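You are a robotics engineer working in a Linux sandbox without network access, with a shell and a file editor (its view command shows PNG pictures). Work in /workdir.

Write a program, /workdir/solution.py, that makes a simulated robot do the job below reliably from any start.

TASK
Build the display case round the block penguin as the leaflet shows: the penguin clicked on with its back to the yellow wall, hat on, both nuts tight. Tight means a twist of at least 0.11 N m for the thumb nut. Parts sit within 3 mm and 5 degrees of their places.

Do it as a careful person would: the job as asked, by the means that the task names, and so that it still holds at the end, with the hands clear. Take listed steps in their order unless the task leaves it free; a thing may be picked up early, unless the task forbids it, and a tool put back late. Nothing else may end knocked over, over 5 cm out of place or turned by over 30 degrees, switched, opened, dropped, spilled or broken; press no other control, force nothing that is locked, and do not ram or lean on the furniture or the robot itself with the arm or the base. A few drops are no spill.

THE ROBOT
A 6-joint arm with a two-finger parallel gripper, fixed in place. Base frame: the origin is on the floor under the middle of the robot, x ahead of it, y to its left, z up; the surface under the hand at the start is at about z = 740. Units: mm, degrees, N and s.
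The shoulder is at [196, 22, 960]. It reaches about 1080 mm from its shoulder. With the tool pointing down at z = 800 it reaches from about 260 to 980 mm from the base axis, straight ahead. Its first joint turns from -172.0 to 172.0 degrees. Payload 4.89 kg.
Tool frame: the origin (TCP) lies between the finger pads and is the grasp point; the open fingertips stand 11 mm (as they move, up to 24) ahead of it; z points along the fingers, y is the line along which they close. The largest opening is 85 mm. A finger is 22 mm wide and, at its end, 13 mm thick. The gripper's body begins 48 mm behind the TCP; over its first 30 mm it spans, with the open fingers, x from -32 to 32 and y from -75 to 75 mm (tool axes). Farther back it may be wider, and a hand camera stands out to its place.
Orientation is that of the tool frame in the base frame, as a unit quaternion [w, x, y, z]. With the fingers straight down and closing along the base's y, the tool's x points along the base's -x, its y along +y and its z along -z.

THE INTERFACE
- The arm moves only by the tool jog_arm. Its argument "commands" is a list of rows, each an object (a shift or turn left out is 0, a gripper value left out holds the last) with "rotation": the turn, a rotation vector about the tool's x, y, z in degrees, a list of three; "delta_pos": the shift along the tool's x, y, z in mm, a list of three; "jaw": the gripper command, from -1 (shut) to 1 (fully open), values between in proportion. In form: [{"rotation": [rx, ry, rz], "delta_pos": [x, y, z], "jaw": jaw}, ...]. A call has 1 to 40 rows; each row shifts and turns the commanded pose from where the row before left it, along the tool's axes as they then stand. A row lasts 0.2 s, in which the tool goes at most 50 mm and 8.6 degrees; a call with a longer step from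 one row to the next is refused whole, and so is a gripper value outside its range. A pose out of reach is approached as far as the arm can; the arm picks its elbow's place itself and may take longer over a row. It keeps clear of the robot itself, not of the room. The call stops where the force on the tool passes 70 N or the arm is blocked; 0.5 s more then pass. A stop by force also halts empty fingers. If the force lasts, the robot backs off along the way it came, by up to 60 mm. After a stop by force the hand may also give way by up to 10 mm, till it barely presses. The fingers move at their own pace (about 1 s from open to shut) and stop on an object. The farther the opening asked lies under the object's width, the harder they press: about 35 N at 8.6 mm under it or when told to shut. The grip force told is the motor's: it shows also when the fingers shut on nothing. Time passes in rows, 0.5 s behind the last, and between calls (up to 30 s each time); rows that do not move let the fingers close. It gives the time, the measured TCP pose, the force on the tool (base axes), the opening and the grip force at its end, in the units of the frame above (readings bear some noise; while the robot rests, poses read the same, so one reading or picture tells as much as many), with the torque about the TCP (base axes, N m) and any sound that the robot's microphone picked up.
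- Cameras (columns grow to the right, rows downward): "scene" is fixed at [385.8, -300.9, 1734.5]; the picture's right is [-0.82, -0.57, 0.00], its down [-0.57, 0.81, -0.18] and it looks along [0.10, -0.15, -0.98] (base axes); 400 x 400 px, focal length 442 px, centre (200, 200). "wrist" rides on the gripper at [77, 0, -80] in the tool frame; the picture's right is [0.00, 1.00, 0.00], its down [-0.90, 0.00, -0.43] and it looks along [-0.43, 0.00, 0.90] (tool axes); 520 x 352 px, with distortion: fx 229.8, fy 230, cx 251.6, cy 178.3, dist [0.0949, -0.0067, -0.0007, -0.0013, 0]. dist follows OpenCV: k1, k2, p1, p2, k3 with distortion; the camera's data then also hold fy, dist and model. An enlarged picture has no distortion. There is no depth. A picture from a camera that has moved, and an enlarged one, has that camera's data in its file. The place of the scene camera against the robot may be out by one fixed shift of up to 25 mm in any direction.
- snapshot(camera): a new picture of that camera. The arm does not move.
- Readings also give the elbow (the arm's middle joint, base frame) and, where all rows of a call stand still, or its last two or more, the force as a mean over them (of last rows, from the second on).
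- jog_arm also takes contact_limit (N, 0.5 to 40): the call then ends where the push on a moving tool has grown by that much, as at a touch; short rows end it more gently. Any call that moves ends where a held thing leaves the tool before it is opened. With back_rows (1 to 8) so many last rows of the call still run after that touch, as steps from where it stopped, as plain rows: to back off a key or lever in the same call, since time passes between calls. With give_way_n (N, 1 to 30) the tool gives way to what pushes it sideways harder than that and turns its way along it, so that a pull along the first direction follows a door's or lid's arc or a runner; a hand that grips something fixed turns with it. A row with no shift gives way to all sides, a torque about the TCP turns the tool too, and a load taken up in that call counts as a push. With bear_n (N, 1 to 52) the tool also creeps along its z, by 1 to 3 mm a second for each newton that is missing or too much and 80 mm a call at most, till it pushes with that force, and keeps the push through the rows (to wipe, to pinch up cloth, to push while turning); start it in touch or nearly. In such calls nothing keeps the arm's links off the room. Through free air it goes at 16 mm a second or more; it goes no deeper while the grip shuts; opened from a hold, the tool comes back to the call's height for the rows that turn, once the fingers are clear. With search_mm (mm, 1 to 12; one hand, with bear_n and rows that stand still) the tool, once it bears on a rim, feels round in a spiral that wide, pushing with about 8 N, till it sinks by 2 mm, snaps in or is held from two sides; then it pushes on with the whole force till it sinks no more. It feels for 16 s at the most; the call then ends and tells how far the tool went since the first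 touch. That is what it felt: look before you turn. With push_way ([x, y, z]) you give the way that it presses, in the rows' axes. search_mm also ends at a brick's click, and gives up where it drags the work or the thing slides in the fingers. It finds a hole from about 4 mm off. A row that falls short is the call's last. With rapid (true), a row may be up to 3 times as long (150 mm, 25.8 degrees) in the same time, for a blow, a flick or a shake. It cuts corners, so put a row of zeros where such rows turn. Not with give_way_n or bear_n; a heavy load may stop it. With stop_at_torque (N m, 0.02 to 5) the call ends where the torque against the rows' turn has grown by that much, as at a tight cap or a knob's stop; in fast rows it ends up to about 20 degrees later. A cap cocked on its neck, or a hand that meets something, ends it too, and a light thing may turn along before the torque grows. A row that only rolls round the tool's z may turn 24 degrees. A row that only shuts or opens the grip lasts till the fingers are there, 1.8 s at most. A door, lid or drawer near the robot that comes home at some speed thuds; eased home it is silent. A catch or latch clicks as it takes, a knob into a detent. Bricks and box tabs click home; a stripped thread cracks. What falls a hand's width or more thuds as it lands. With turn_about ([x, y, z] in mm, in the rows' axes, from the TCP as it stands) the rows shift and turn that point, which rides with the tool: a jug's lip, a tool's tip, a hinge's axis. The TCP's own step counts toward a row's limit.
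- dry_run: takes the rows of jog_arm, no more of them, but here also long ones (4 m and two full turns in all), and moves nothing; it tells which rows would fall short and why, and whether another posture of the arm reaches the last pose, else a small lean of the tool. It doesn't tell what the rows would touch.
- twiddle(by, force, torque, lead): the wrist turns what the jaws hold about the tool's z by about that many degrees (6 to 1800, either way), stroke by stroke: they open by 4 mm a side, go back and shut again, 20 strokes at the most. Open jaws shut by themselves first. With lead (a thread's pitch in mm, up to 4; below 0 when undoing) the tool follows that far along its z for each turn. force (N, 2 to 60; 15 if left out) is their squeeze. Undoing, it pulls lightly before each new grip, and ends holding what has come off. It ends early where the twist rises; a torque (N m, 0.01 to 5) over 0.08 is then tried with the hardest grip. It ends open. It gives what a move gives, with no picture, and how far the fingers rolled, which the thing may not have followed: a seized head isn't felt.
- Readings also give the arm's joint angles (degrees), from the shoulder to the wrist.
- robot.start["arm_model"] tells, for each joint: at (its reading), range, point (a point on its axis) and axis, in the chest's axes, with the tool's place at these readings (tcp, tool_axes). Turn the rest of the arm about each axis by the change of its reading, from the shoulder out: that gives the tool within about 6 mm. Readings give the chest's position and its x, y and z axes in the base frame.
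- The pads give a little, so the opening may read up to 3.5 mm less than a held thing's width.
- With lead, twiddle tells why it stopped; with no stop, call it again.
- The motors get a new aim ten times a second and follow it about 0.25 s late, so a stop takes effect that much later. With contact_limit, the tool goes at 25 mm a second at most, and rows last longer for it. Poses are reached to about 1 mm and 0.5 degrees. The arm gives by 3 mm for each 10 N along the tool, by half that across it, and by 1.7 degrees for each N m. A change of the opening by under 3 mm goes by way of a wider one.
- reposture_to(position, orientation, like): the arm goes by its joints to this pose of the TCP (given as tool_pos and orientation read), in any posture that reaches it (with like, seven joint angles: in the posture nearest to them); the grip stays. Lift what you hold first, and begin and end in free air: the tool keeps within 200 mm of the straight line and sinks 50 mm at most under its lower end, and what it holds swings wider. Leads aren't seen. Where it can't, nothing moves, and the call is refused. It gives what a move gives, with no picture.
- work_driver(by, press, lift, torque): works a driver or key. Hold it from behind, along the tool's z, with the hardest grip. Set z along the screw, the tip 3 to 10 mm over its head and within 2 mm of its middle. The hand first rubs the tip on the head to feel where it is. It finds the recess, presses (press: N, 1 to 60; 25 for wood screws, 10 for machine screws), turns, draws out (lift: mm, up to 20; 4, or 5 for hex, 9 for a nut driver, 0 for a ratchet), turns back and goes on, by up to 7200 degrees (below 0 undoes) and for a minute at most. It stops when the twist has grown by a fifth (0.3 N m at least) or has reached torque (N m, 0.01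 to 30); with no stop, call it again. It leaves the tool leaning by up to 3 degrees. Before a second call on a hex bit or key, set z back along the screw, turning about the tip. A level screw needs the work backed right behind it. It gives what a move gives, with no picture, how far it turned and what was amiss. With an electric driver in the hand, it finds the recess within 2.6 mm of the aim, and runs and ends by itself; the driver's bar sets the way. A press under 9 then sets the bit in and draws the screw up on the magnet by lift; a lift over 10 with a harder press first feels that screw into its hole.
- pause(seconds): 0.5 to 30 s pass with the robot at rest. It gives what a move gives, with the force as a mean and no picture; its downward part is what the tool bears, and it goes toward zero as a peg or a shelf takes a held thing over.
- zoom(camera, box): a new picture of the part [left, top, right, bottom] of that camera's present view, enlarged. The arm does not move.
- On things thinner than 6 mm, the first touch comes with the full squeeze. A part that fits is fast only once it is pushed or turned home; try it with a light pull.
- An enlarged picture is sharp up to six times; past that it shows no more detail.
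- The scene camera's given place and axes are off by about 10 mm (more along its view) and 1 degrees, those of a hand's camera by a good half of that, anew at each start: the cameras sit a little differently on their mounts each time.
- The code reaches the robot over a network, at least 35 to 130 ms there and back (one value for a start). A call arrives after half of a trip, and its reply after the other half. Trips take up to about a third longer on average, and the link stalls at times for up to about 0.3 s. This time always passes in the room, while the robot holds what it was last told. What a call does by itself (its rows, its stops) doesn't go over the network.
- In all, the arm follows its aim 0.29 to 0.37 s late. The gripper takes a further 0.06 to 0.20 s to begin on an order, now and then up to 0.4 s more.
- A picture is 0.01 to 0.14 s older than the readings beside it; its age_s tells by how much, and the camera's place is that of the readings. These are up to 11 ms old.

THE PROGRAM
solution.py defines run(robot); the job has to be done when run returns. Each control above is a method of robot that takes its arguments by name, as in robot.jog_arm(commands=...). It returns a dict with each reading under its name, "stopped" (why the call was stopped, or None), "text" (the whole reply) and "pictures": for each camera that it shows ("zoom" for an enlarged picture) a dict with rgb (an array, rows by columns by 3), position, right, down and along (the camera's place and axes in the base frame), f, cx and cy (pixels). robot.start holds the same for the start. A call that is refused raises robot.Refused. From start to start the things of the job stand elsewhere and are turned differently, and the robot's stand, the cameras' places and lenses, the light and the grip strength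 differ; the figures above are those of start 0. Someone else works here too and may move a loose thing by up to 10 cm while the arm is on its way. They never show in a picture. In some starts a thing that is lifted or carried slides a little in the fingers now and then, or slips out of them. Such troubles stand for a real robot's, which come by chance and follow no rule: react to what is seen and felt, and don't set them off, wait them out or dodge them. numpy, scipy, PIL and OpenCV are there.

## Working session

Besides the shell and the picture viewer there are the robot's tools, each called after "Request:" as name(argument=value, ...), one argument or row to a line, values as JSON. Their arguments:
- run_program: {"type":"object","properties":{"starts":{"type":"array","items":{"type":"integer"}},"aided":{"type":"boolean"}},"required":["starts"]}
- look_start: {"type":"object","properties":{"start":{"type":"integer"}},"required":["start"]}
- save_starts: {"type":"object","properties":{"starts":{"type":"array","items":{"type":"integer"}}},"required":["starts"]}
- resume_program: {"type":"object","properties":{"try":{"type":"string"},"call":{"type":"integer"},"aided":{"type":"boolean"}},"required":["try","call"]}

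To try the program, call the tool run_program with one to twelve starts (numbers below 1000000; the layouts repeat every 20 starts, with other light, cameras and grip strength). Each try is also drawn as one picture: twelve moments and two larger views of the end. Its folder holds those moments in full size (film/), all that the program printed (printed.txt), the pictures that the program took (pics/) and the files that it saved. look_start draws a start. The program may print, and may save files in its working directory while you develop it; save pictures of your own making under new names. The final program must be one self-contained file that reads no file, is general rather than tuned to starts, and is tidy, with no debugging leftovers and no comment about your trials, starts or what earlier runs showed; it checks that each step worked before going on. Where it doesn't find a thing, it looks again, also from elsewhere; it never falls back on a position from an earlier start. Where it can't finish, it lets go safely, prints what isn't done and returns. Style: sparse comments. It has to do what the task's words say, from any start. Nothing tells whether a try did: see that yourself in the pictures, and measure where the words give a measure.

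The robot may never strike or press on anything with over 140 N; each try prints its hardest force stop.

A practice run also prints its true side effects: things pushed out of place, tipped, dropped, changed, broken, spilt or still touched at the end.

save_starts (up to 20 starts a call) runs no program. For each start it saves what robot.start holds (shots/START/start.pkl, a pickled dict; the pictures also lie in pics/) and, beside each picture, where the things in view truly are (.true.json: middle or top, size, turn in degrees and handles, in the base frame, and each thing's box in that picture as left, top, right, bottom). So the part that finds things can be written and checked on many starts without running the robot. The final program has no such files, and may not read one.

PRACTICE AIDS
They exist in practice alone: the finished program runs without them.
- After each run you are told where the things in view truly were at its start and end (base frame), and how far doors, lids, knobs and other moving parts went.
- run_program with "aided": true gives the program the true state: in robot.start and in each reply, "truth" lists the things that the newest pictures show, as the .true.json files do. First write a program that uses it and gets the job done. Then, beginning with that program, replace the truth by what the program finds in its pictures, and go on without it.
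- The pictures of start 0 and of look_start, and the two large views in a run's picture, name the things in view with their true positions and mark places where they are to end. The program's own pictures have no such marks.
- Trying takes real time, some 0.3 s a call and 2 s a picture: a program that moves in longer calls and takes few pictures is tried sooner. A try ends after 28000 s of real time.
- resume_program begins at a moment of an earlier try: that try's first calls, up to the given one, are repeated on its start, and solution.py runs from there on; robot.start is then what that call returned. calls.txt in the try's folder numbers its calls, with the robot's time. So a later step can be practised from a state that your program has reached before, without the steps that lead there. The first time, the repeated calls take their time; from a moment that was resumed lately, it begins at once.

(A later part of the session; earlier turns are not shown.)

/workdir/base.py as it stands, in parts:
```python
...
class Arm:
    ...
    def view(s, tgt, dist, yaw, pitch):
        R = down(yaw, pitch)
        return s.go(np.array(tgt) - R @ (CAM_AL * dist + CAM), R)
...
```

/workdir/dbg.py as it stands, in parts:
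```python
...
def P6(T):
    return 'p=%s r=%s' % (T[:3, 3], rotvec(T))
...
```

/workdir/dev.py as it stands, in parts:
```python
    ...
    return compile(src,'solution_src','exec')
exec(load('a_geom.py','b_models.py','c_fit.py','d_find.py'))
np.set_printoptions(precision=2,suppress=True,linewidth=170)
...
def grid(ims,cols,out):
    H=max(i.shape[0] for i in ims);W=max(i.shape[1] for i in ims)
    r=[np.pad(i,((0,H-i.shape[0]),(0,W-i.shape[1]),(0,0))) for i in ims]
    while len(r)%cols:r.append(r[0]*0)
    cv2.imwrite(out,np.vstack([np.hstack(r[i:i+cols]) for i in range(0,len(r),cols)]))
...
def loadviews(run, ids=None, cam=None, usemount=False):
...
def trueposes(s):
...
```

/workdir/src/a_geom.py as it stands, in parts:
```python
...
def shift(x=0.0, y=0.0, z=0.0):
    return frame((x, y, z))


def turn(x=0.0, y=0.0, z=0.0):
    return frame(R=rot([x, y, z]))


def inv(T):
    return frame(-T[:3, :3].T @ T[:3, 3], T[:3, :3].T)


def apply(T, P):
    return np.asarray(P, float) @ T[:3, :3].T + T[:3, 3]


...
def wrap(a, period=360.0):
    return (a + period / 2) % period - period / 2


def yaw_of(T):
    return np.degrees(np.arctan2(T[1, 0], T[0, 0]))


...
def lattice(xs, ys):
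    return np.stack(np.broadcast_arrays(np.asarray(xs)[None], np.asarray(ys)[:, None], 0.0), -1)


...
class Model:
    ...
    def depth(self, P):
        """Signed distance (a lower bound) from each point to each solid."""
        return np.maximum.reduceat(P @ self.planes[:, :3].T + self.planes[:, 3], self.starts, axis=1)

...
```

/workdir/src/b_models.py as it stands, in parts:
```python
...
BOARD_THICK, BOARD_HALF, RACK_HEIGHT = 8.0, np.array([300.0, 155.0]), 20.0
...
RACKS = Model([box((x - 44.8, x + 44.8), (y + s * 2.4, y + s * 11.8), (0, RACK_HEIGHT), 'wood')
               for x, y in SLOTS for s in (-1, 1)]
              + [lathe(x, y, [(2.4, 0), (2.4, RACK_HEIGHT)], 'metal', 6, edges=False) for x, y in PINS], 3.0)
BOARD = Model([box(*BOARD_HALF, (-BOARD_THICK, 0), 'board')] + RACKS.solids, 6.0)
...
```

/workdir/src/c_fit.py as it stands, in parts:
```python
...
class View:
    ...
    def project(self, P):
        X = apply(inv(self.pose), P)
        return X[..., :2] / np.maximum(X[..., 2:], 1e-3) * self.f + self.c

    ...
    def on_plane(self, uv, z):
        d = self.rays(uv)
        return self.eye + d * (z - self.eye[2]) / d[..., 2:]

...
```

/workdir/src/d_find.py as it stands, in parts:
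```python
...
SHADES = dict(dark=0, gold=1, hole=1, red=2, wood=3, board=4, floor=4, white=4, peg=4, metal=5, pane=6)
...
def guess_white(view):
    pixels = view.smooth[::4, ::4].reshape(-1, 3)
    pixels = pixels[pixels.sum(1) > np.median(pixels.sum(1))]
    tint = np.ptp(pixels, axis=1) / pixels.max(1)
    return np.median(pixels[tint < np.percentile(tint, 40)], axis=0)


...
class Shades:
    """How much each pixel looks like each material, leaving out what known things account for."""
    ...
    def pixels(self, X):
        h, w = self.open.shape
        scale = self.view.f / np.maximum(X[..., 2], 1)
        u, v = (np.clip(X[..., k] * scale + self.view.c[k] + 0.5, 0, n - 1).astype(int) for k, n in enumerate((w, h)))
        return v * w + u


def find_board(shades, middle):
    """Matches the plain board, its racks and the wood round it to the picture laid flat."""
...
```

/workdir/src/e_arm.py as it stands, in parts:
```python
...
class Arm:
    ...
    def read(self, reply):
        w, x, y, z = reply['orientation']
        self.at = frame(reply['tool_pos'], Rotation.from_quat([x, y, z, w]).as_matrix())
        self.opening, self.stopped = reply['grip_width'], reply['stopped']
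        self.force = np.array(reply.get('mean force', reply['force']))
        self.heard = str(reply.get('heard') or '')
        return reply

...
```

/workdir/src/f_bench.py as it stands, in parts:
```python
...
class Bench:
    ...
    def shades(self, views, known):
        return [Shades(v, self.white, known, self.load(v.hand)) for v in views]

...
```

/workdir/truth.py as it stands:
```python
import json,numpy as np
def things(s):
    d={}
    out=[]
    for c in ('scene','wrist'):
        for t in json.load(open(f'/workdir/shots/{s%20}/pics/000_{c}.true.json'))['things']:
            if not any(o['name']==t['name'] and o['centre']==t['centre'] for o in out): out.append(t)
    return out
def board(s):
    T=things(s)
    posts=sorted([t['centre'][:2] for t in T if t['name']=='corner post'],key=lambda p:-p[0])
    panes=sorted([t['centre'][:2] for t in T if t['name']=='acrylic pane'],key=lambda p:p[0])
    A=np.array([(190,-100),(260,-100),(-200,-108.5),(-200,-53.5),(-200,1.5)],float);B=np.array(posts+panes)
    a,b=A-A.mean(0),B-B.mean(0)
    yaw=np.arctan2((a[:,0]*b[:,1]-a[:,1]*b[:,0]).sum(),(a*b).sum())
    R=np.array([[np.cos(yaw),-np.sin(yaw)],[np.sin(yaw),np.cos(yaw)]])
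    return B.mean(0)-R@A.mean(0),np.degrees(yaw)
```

```bash
cd /workdir; cut -c1-215 runs/016_start26/log.txt | grep -v "> examine"
```

```text
[ 14 19s] f001 fit BOARD v [2, 3, 4, 5] 0.17 n206 d [ -7.6   2.7 -11.2  -0.   -0.    1.1] at [ 668.4 -411.2  736.8] yaw -136.9 tilt 0.0 
[ 14 19s] f002 fit BOARD v [2, 3, 4, 5] 0.17 n205 d [-0.1  0.  -0.2 -0.  -0.   0. ] at [ 668.5 -411.1  736.7] yaw -136.8 tilt 0.0 
[ 28 39s] f003 fit BOARD v [7, 8, 9, 10] 0.78 n933 d [  2.6   2.4 -10.4  -0.   -0.   -1.9] at [ 563.5 -510.7  737.6] yaw -136.9 tilt 0.0 
[ 28 39s] f004 fit BOARD v [7, 8, 9, 10] 0.78 n937 d [ 0.  -0.  -0.2 -0.  -0.  -0. ] at [ 563.5 -510.7  737.4] yaw -136.9 tilt 0.0 
[ 28 39s] > survey plinth
[ 28 39s]       search PLINTH 0.92 0.91 0.88 0.82 0.76 0.73 0.72 0.61
[ 28 39s]       search LID 0.50 0.46 0.27 0.26 0.24 0.24 0.22 0.21
[ 28 39s]       search PANE 0.51 0.46 0.45 0.40 0.40 0.34 0.33 0.32
[ 28 39s]       search PANE 0.46 0.45 0.40 0.40 0.34 0.33 0.32 0.32
[ 28 39s]       search PANE 0.51 0.43 0.40 0.40 0.33 0.32 0.32 0.32
[ 28 39s]       search POST 0.79 0.79 0.77 0.74 0.72 0.71 0.70 0.69
[ 28 39s]       search POST 0.77 0.74 0.72 0.71 0.70 0.70 0.69 0.69
[ 28 39s]       search PENGUIN 0.55 0.52 0.46 0.45 0.44 0.43 0.41 0.41
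[ 28 39s]       search HAT 0.86 0.85 0.84 0.79 0.79 0.71 0.45 0.42
[ 28 39s]       search NUT 0.91 0.90 0.90 0.89 0.67 0.66 0.65 0.61
[ 28 39s]       search NUT 0.90 0.88 0.67 0.66 0.65 0.61 0.60 0.52
[ 28 39s]     plinth [ 487. -701.  737.] 61 0 ERR [ -83.3 -266.2  -10.1] low -10.8 yaw -156 tilt 0
[ 28 39s]     penguin [ 591. -395.  736.] -75 0 ERR [318.3 261.2  -8.3] low -4.0 yaw -26 tilt 17
[ 28 39s]     hat [ 422. -413.  729.] -2 0 ERR [ -5.8  -6.9 -17.2] low -11.2 yaw -9 tilt 16
[ 28 39s]     lid [ 475. -242.  731.] 60 0 ERR [-18.  446.6 -16.3] low -16.8 yaw 3 tilt 0
[ 28 39s]     left nut [ 755. -413.  735.] 7 0 ERR [  1.7  -4.  -13.4] low -13.5 yaw -3 tilt 0
[ 28 39s]     right nut [ 601. -607.  734.] -1 0 ERR [  2.8  -9.  -13.5] low -13.6 yaw -6 tilt 0
[ 28 39s] < survey cpu 34.7
[ 28 39s] > calibrate
[ 46 101s] f005 fit PLINTH v [11, 12, 13, 14, 15, 16] 0.17 n851 d [ 8.1  4.8 -8.2  0.   0.  -5. ] at [ 486.5 -691.8  729. ] yaw 55.9 tilt 0.0 ERR [ -83.5 -256.8  -18.3] low -19.0 yaw -161 tilt 0
[ 46 101s] f006 fit PLINTH v [11, 12, 13, 14, 15, 16] 0.19 n918 d [-0.7  1.6 -1.1  0.  -0.   1. ] at [ 484.8 -691.5  727.9] yaw 56.8 tilt 0.0 ERR [ -85.2 -256.5  -19.4] low -20.1 yaw -160 tilt 0
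[ 46 101s] f007 fit PLINTH v [11, 12, 13, 14, 15, 16] 0.19 n931 d [-0.6  0.1 -1.   0.   0.   0.4] at [ 484.4 -691.9  727. ] yaw 57.2 tilt 0.0 ERR [ -85.6 -256.9  -20.3] low -21.0 yaw -160 tilt 0
[ 46 101s] f008 fit PLINTH v [11, 12, 13, 14, 15, 16] 0.19 n924 d [-0.1  0.   0.2 -0.   0.  -0.1] at [ 484.3 -692.   727.2] yaw 57.1 tilt 0.0 ERR [ -85.7 -257.   -20.1] low -20.8 yaw -160 tilt 0
[ 46 101s]     camera p=[0. 0. 0.] r=[0. 0. 0.] False
[ 46 101s] < calibrate cpu 7.9
[ 55 126s] > survey plinth
[ 55 126s]       search PLINTH 0.76 0.76 0.67 0.66 0.64 0.62 0.57 0.56
[ 55 126s]       search LID 0.36 0.29 0.29 0.29 0.28 0.26 0.25 0.22
[ 55 126s]       search PENGUIN 0.71 0.65 0.61 0.54 0.54 0.50 0.49 0.44
[ 55 126s]       search NUT 0.91 0.90 0.90 0.89 0.66 0.47 0.39 0.36
[ 55 126s]     plinth [ 469. -682.  739.] 61 0 ERR [-100.8 -247.4   -8.1] low -8.8 yaw -156 tilt 0
[ 55 126s]     penguin [ 495. -255.  728.] -88 0 ERR [221.8 402.2 -16. ] low -11.8 yaw -39 tilt 17
[ 55 126s]     hat [ 422. -413.  729.] -2 0 ERR [ -5.8  -6.9 -17.2] low -11.2 yaw -9 tilt 16
[ 55 126s]     lid [ 547. -744.  728.] 36 0 ERR [ 53.8 -55.1 -19.6] low -20.1 yaw -21 tilt 0
[ 55 126s]     left nut [ 755. -413.  735.] 7 0 ERR [  1.7  -4.  -13.4] low -13.5 yaw -3 tilt 0
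[ 55 126s]     right nut [ 596. -599.  734.] 8 0 ERR [ -1.5  -1.2 -13.8] low -13.8 yaw 3 tilt 0
[ 55 126s] < survey cpu 6.0
[ 55 126s] > calibrate
[ 73 162s] f009 fit PLINTH v [20, 21, 22, 23, 24, 25] 0.14 n681 d [-0.1 -2.7 -2.2  0.  -0.  -3.1] at [ 471.5 -683.8  737. ] yaw 58.1 tilt 0.0 ERR [ -98.5 -248.8  -10.3] low -11.0 yaw -159 tilt 0
[ 73 162s] f010 fit PLINTH v [20, 21, 22, 23, 24, 25] 0.13 n605 d [-0.4 -0.   6.4  0.  -0.   1.5] at [ 471.3 -684.1  743.4] yaw 59.6 tilt 0.0 ERR [ -98.7 -249.1   -3.9] low -4.6 yaw -157 tilt 0
[ 73 162s] f011 fit PLINTH v [20, 21, 22, 23, 24, 25] 0.13 n657 d [-0.5 -0.3 -0.8  0.   0.   0.7] at [ 471.3 -684.7  742.5] yaw 60.3 tilt 0.0 ERR [ -98.7 -249.7   -4.8] low -5.5 yaw -157 tilt 0
[ 73 162s] f012 fit PLINTH v [20, 21, 22, 23, 24, 25] 0.13 n638 d [-0.4 -0.2 -0.   0.   0.  -0.1] at [ 471.3 -685.1  742.5] yaw 60.1 tilt 0.0 ERR [ -98.7 -250.1   -4.8] low -5.5 yaw -157 tilt 0
[ 73 162s]     camera p=[0. 0. 0.] r=[0. 0. 0.] False
[ 73 162s] < calibrate cpu 7.1
[ 82 182s] > survey plinth
[ 82 182s]       search PLINTH 0.78 0.65 0.58 0.58 0.56 0.55 0.55 0.52
[ 82 182s]       search LID 0.66 0.62 0.62 0.62 0.60 0.59 0.59 0.49
[ 82 182s]       search PENGUIN 0.52 0.51 0.47 0.44 0.42 0.40 0.37 0.33
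[ 82 182s]       search HAT 0.73 0.69 0.67 0.62 0.61 0.60 0.60 0.38
[ 82 182s]       search NUT 0.80 0.80 0.80 0.77 0.74 0.72 0.68 0.26
[ 82 182s]     plinth [ 569. -433.  736.] -144 0 ERR [ -1.4   1.8 -11.4] low -12.1 yaw -1 tilt 0
[ 82 182s]     penguin [ 457. -312.  730.] -152 0 ERR [185.8 348.8 -14.3] low -10.1 yaw -103 tilt 17
[ 82 182s]     hat [ 425. -406.  732.] 7 0 ERR [ -3.3  -0.1 -14. ] low -8.0 yaw -0 tilt 16
[ 82 182s]     lid [ 508. -672.  738.] 38 0 ERR [14.5 17.4 -9.8] low -10.3 yaw -19 tilt 0
[ 82 182s]     left nut [ 755. -413.  735.] 7 0 ERR [  1.7  -4.  -13.4] low -13.5 yaw -3 tilt 0
[ 82 182s]     right nut [ 597. -594.  738.] -12 0 ERR [ -1.    3.6 -10.4] low -10.4 yaw -2 tilt 0
[ 82 182s] < survey cpu 6.3
[ 82 182s] > calibrate
[103 220s] f013 fit PLINTH v [29, 30, 31, 32, 33, 34, 35] 0.40 n2338 d [-1.2  4.2  3.2  0.   0.   0.7] at [ 572.  -435.9  739.2] yaw -143.2 tilt 0.0 ERR [ 2.  -0.9 -8.1] low -8.8 yaw -0 tilt 0
[103 220s] f014 fit PLINTH v [29, 30, 31, 32, 33, 34, 35] 0.85 n5042 d [ 1.2 -2.3  7.2  0.  -0.  -0.1] at [ 569.7 -434.8  746.4] yaw -143.2 tilt 0.0 ERR [-0.3  0.2 -0.9] low -1.6 yaw -0 tilt 0
[103 220s] f015 fit PLINTH v [29, 30, 31, 32, 33, 34, 35] 0.85 n5044 d [ 0.  0. -0.  0. -0.  0.] at [ 569.7 -434.8  746.4] yaw -143.2 tilt 0.0 ERR [-0.3  0.2 -0.9] low -1.6 yaw -0 tilt 0
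[103 220s] f016 fit PLINTH v [29, 30, 31, 32, 33, 34, 35] 0.85 n5041 d [-0. -0.  0.  0. -0.  0.] at [ 569.7 -434.8  746.4] yaw -143.2 tilt 0.0 ERR [-0.3  0.2 -0.9] low -1.6 yaw -0 tilt 0
[103 220s] f017 fit BOARD v [26, 27, 28] 0.85 n657 d [-0.9 -4.7  0.  -0.   0.  -0.4] at [ 560.9 -506.7  746.4] yaw -137.3 tilt 0.0 
[103 220s] f018 fit BOARD v [26, 27, 28] 0.85 n656 d [ 0.  -0.1  0.  -0.   0.  -0. ] at [ 560.8 -506.7  746.4] yaw -137.3 tilt 0.0 
[103 220s]     camera p=[ -0.03  -4.01 -10.68] r=[-0.45  0.12  0.57] True
[103 220s] < calibrate cpu 8.8
[103 220s] > survey
[103 220s]       search LID 0.69 0.66 0.62 0.59 0.57 0.55 0.47 0.41
[103 220s]       search PENGUIN 0.55 0.55 0.54 0.49 0.47 0.47 0.45 0.42
[103 220s]       search HAT 0.80 0.80 0.80 0.78 0.77 0.75 0.42 0.41
[103 220s]       search NUT 0.96 0.91 0.91 0.90 0.90 0.89 0.82 0.76
[103 220s]       search NUT 0.91 0.90 0.90 0.90 0.89 0.83 0.81 0.80
[103 220s]     plinth [ 570. -435.  746.] -143 0 ERR [-0.3  0.2 -0.9] low -1.6 yaw -0 tilt 0
[103 220s]     penguin [ 449. -305.  737.] -99 0 ERR [176.3 352.6  -6.9] low -2.7 yaw -50 tilt 17
[103 220s]     hat [ 427. -407.  748.] 4 0 ERR [-0.6 -0.7  2. ] low 8.0 yaw -3 tilt 16
[103 220s]     lid [ 504. -676.  744.] 37 0 ERR [10.6 13.2 -3.9] low -4.4 yaw -20 tilt 0
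[103 220s]     left nut [ 597. -601.  748.] -11 0 ERR [-1.3 -3.2 -0.4] low -0.4 yaw -1 tilt 0
[103 220s]     right nut [ 753. -409.  744.] -13 0 ERR [ 0.1 -0.4 -3.7] low -3.7 yaw 7 tilt 0
[103 220s] < survey cpu 5.4
[109 242s] f019 measure PENGUIN v [36, 37] 0.08 n56 d [-3.1  2.6  1.1 -0.   0.  -1.2] at [ 452.3 -302.3  738.4] yaw -99.7 tilt 0.0 ERR [179.4 355.4  -5.8] low -1.6 yaw -51 tilt 17
[109 242s]       search PENGUIN 0.25 0.24 0.24 0.22 0.19
[109 242s] f020 measure PENGUIN v [36, 37] 0.21 n124 d [-36.8  -5.   -1.8  -2.4 -18.3 144.1] at [ 453.7 -265.2  736.6] yaw 45.5 tilt 13.9 ERR [179.9 394.2  -7.8] low -8.4 yaw 95 tilt 17
[109 242s] < examine cpu 4.7
[115 255s] f021 measure HAT v [38, 39] 0.74 n313 d [ 2.1 -1.5 -2.5 -8.3 -9.   1.9] at [ 429.6 -408.1  745.5] yaw 6.1 tilt 12.3 ERR [-0.4 -0.5 -0.8] low 0.5 yaw -1 tilt 16
[115 255s]       search HAT 0.95 0.95 0.86 0.52 0.51
[115 255s] f022 measure HAT v [38, 39] 0.75 n321 d [ 0.1 -0.1 -0.1 -0.4 -0.5 -0.2] at [ 429.7 -408.2  745.4] yaw 6.0 tilt 12.9 ERR [-0.5 -0.5 -0.9] low 0.1 yaw -1 tilt 16
[115 255s] < examine cpu 3.9
[121 267s] f023 measure POST v [40, 41] 0.89 n566 d [-0.3 -0.   0.4  0.  -0.  -0.3] at [ 353.6 -561.7  746.8] yaw -137.6 tilt 0.0 ERR [-0.4  0.3 -1.2] low -1.2 yaw -1 tilt 0
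[127 278s] f024 measure PANE v [42, 43] 0.97 n272 d [-0.2  0.7 -0.3 -1.5 -0.1 -0. ] at [ 633.9 -290.5  746.1] yaw -137.3 tilt 1.5 ERR [-0.2 -0.4 -1.4] low -2.0 yaw -0 tilt 2
[133 286s] f025 measure PANE v [44, 45] 0.90 n255 d [-0.6 -0.2 -0.  -1.8  0.4  0.2] at [ 708.1 -370.5  746.4] yaw -137.1 tilt 1.8 ERR [-1.1  0.1 -1.1] low -1.9 yaw -0 tilt 2
[139 296s] f026 measure LID v [46, 47] 0.18 n62 d [-5.  -2.9  2.9 -0.   0.   2.9] at [ 501.3 -681.1  746.4] yaw 40.3 tilt 0.0 ERR [ 8.3  7.9 -1.1] low -1.6 yaw -17 tilt 0
[139 296s]       search LID 0.98 0.97 0.90 0.85 0.84
[139 296s] f027 measure LID v [46, 47] 0.93 n327 d [-12.   -0.8   0.    0.   -0.   16.5] at [ 492.7 -689.4  746.4] yaw 56.7 tilt 0.0 ERR [-0.3 -0.4 -1.1] low -1.6 yaw -0 tilt 0
[139 296s] < examine cpu 3.8
[145 307s] f028 measure NUT v [48, 49] 0.83 n170 d [-0.4  2.4 -0.8 -0.   0.   1.1] at [ 596.8 -598.8  746.8] yaw -10.0 tilt 0.0 ERR [-1.2 -0.8 -1.2] low -1.2 yaw 0 tilt 0
[151 317s] f029 measure NUT v [50, 51] 0.83 n170 d [-0.7  0.3  2.6 -0.  -0.   0.1] at [ 752.5 -409.   746.9] yaw -13.2 tilt 0.0 ERR [-0.5 -0.  -1.1] low -1.1 yaw 7 tilt 0
```

```bash
cd /workdir; export OMP_NUM_THREADS=1; sed -i "s/'c_fit.py','d_find.py'))/'c_fit.py','d_find.py','e_arm.py','f_bench.py'))/" dev.py; cat > e7.py <<'E'
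exec(open('dev.py').read())
vs=loadviews('016_start26',[1,6,7,8,9,10,26,27,28])
grid([v.rgb[:,:,::-1].astype(np.uint8) for v in vs],3,'v/a.png')
E
python3 e7.py
```

```text
(no output)
```

View /workdir/v/a.png

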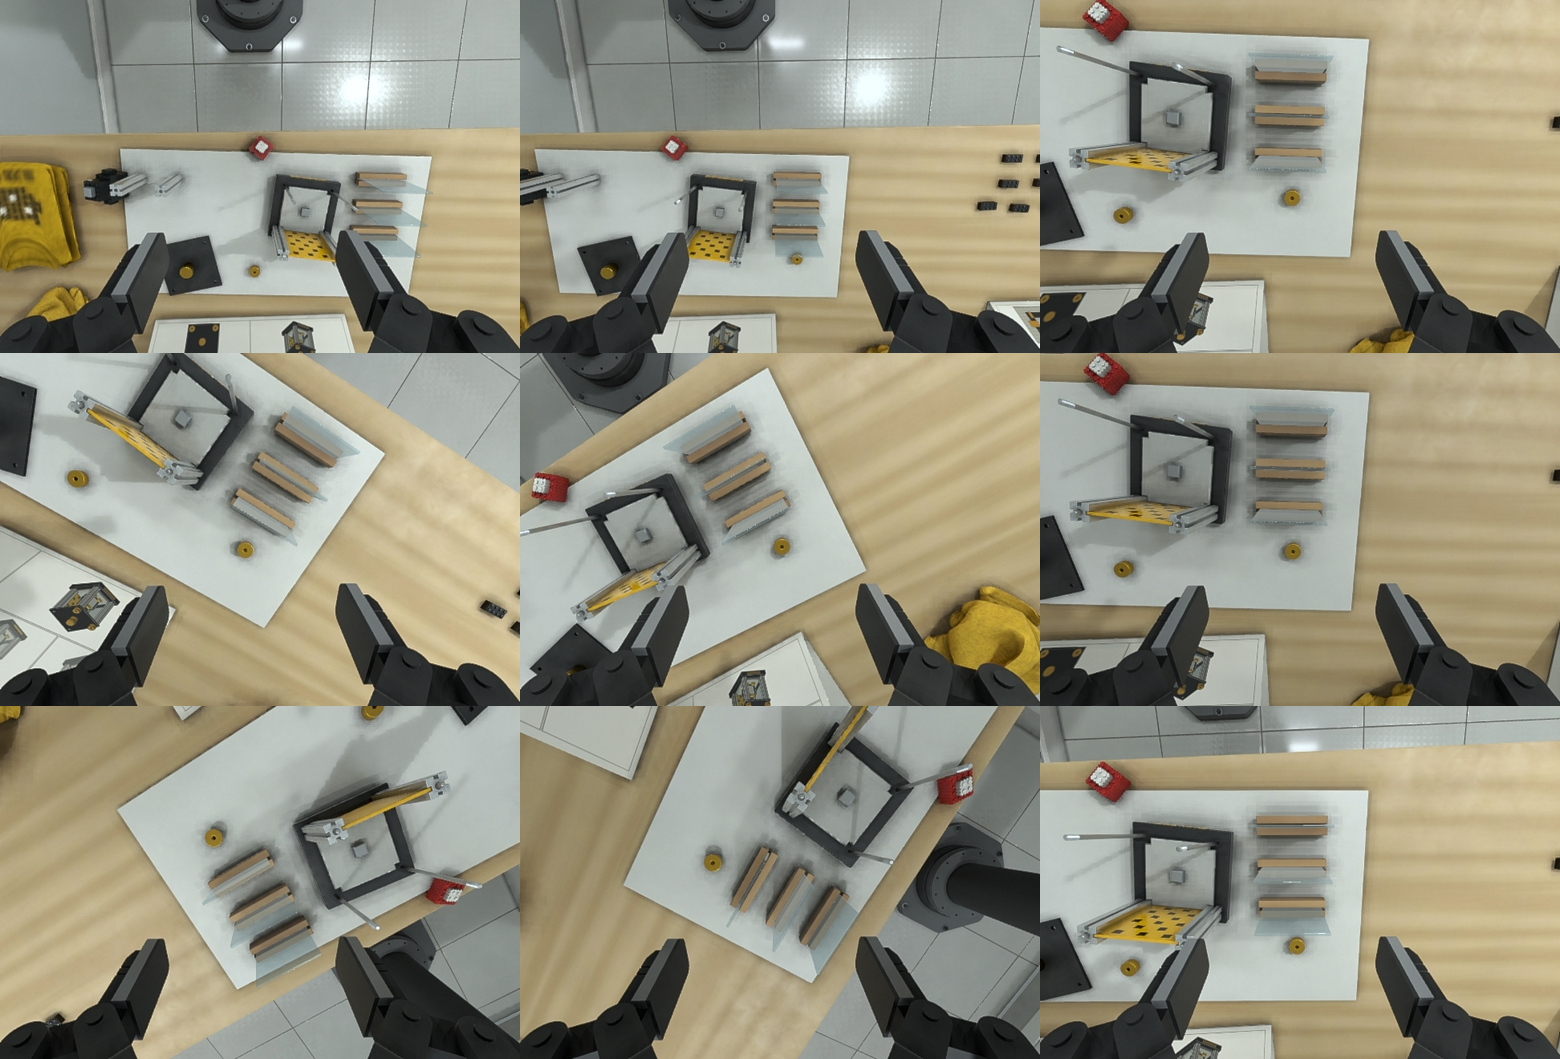

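```bash
cd /workdir; export OMP_NUM_THREADS=1; cat > e7.py <<'E'
exec(open('dev.py').read())
vs=loadviews('016_start26',[1,6]);tp,B0=trueposes(26);ims=[]
for v in vs:
    W=guess_white(v);sh=Shades(v,W);C=v.on_plane(v.c,748)
    sc,B=find_board(sh,C);print(W,sc,P6(inv(B0)@B) if 0 else (inv(B0)@B)[:3,3])
    im=(np.dstack([sh.maps[4],sh.maps[3],sh.maps[1]])*sh.open[...,None]*200).astype(np.uint8)
    for T,c in ((B0,(255,255,255)),(B,(255,0,255))):
        for p in v.project(apply(T,BOARD.samples[:,:3])): cv2.circle(im,tuple(p.astype(int)),1,c,-1)
    ims.append(im)
grid(ims,2,'v/a.png')
E
python3 e7.py
```

```text
[178.13 185.51 181.09] 0.45864320525902225 [ 4.52 -0.32  0.  ]
[174.07 181.24 176.93] 0.5387381200795005 [0.24 3.52 0.  ]
```

View /workdir/v/a.png

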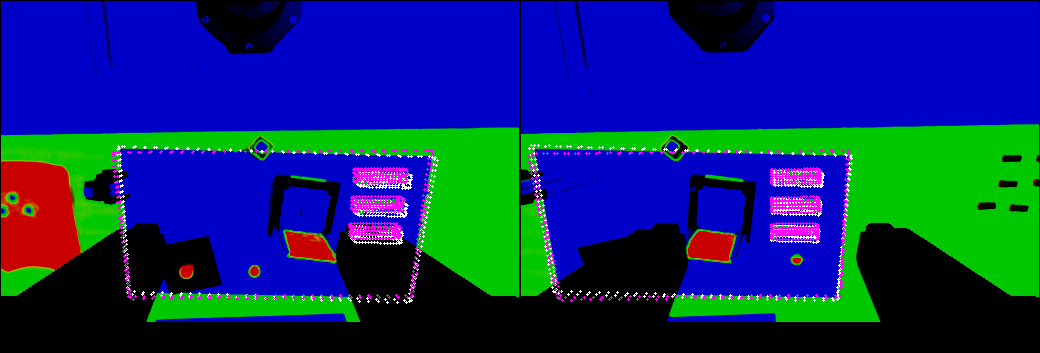

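```bash
cd /workdir; export OMP_NUM_THREADS=1; cat > e7.py <<'E'
exec(open('dev.py').read())
def fb(shades, middle, B0, inner, rack, band):
    cell = 5.0
    plan = lattice(np.arange(-66, 67) * cell, np.arange(-37, 38) * cell)
    inset = (BOARD_HALF - np.abs(plan[..., :2])).min(2)
    pattern = np.where(inset < 0, -1, np.where(inset < band, 1, inner))
    d=RACKS.depth(plan.reshape(-1, 3) + [0, 0, 5])[:,:6].min(1).reshape(inset.shape)
    pattern[d < 2.5] = -rack
    ground = lattice(np.arange(-126, 127) * cell, np.arange(-97, 98) * cell)
    plain = ((shades.maps[SHADES['board']] - shades.maps[SHADES['wood']]) * shades.open).ravel()
    good=bad=0
    for yaw in range(0, 360, 3):
        T = shift(*middle) @ turn(z=yaw)
        flat = plain[shades.pixels(apply(inv(shades.view.pose) @ T, ground))]
        S=cv2.matchTemplate(flat, pattern.astype(np.float32), cv2.TM_CCORR)/np.abs(pattern).sum()
        near=(np.linalg.norm(apply(inv(B0)@T,lattice(np.arange(-60,61)*cell,np.arange(-60,61)*cell))[...,:2],axis=2)<40)&(abs(wrap(yaw-yaw_of(B0)))<15)
        good=max(good,(S*near).max());bad=max(bad,(S*~near).max())
    return good,bad
for prm in ((0.2,4,30),(0.5,2,30),(1,3,30),(0.6,1.5,30)):
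  o=''
  for r,s,i in [('016_start26',26,1),('016_start26',26,6)]+[(f'015_start{s}',s,1) for s in (22,23,26,29)]:
    v=loadviews(r,[i])[0];tp,B0=trueposes(s)
    o+=' %.2f/%.2f'%fb(Shades(v,guess_white(v)),v.on_plane(v.c,748),B0,*prm)
  print(prm,o)
E
python3 e7.py
```

```text
(0.2, 4, 30)  0.47/0.46 0.54/0.45 0.44/0.35 0.53/0.44 0.48/0.39 0.55/0.47
(0.5, 2, 30)  0.52/0.50 0.60/0.55 0.51/0.46 0.58/0.53 0.54/0.48 0.57/0.53
(1, 3, 30)  0.54/0.51 0.61/0.55 0.56/0.50 0.60/0.54 0.54/0.49 0.57/0.52
(0.6, 1.5, 30)  0.54/0.52 0.61/0.57 0.53/0.49 0.59/0.56 0.55/0.51 0.58/0.54
```

```bash
cd /workdir; export OMP_NUM_THREADS=1; python3 - <<'E'
s=open('e7.py').read()
s=s.replace("    d=RACKS","    pattern = pattern * np.where(np.abs(plan[...,0])>270, ends, 1)\n    d=RACKS").replace("pattern[d < 2.5] = -rack","pattern[d < 16] = rack*.6\n    pattern[d < 2.5] = -rack").replace("band):","band, ends):").replace("<40)","<60)")
s=s.replace("((0.2,4,30),(0.5,2,30),(1,3,30),(0.6,1.5,30))","((0.2,4,30,1),(0.2,4,30,3),(0.3,6,30,2))")
open('e7.py','w').write(s)
E
python3 e7.py
```

```text
(0.2, 4, 30, 1)  0.51/0.39 0.61/0.44 0.48/0.35 0.58/0.42 0.54/0.40 0.59/0.43
(0.2, 4, 30, 3)  0.46/0.39 0.60/0.49 0.45/0.36 0.61/0.51 0.58/0.48 0.63/0.52
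(0.3, 6, 30, 2)  0.49/0.36 0.60/0.43 0.48/0.38 0.60/0.43 0.56/0.41 0.61/0.44
```

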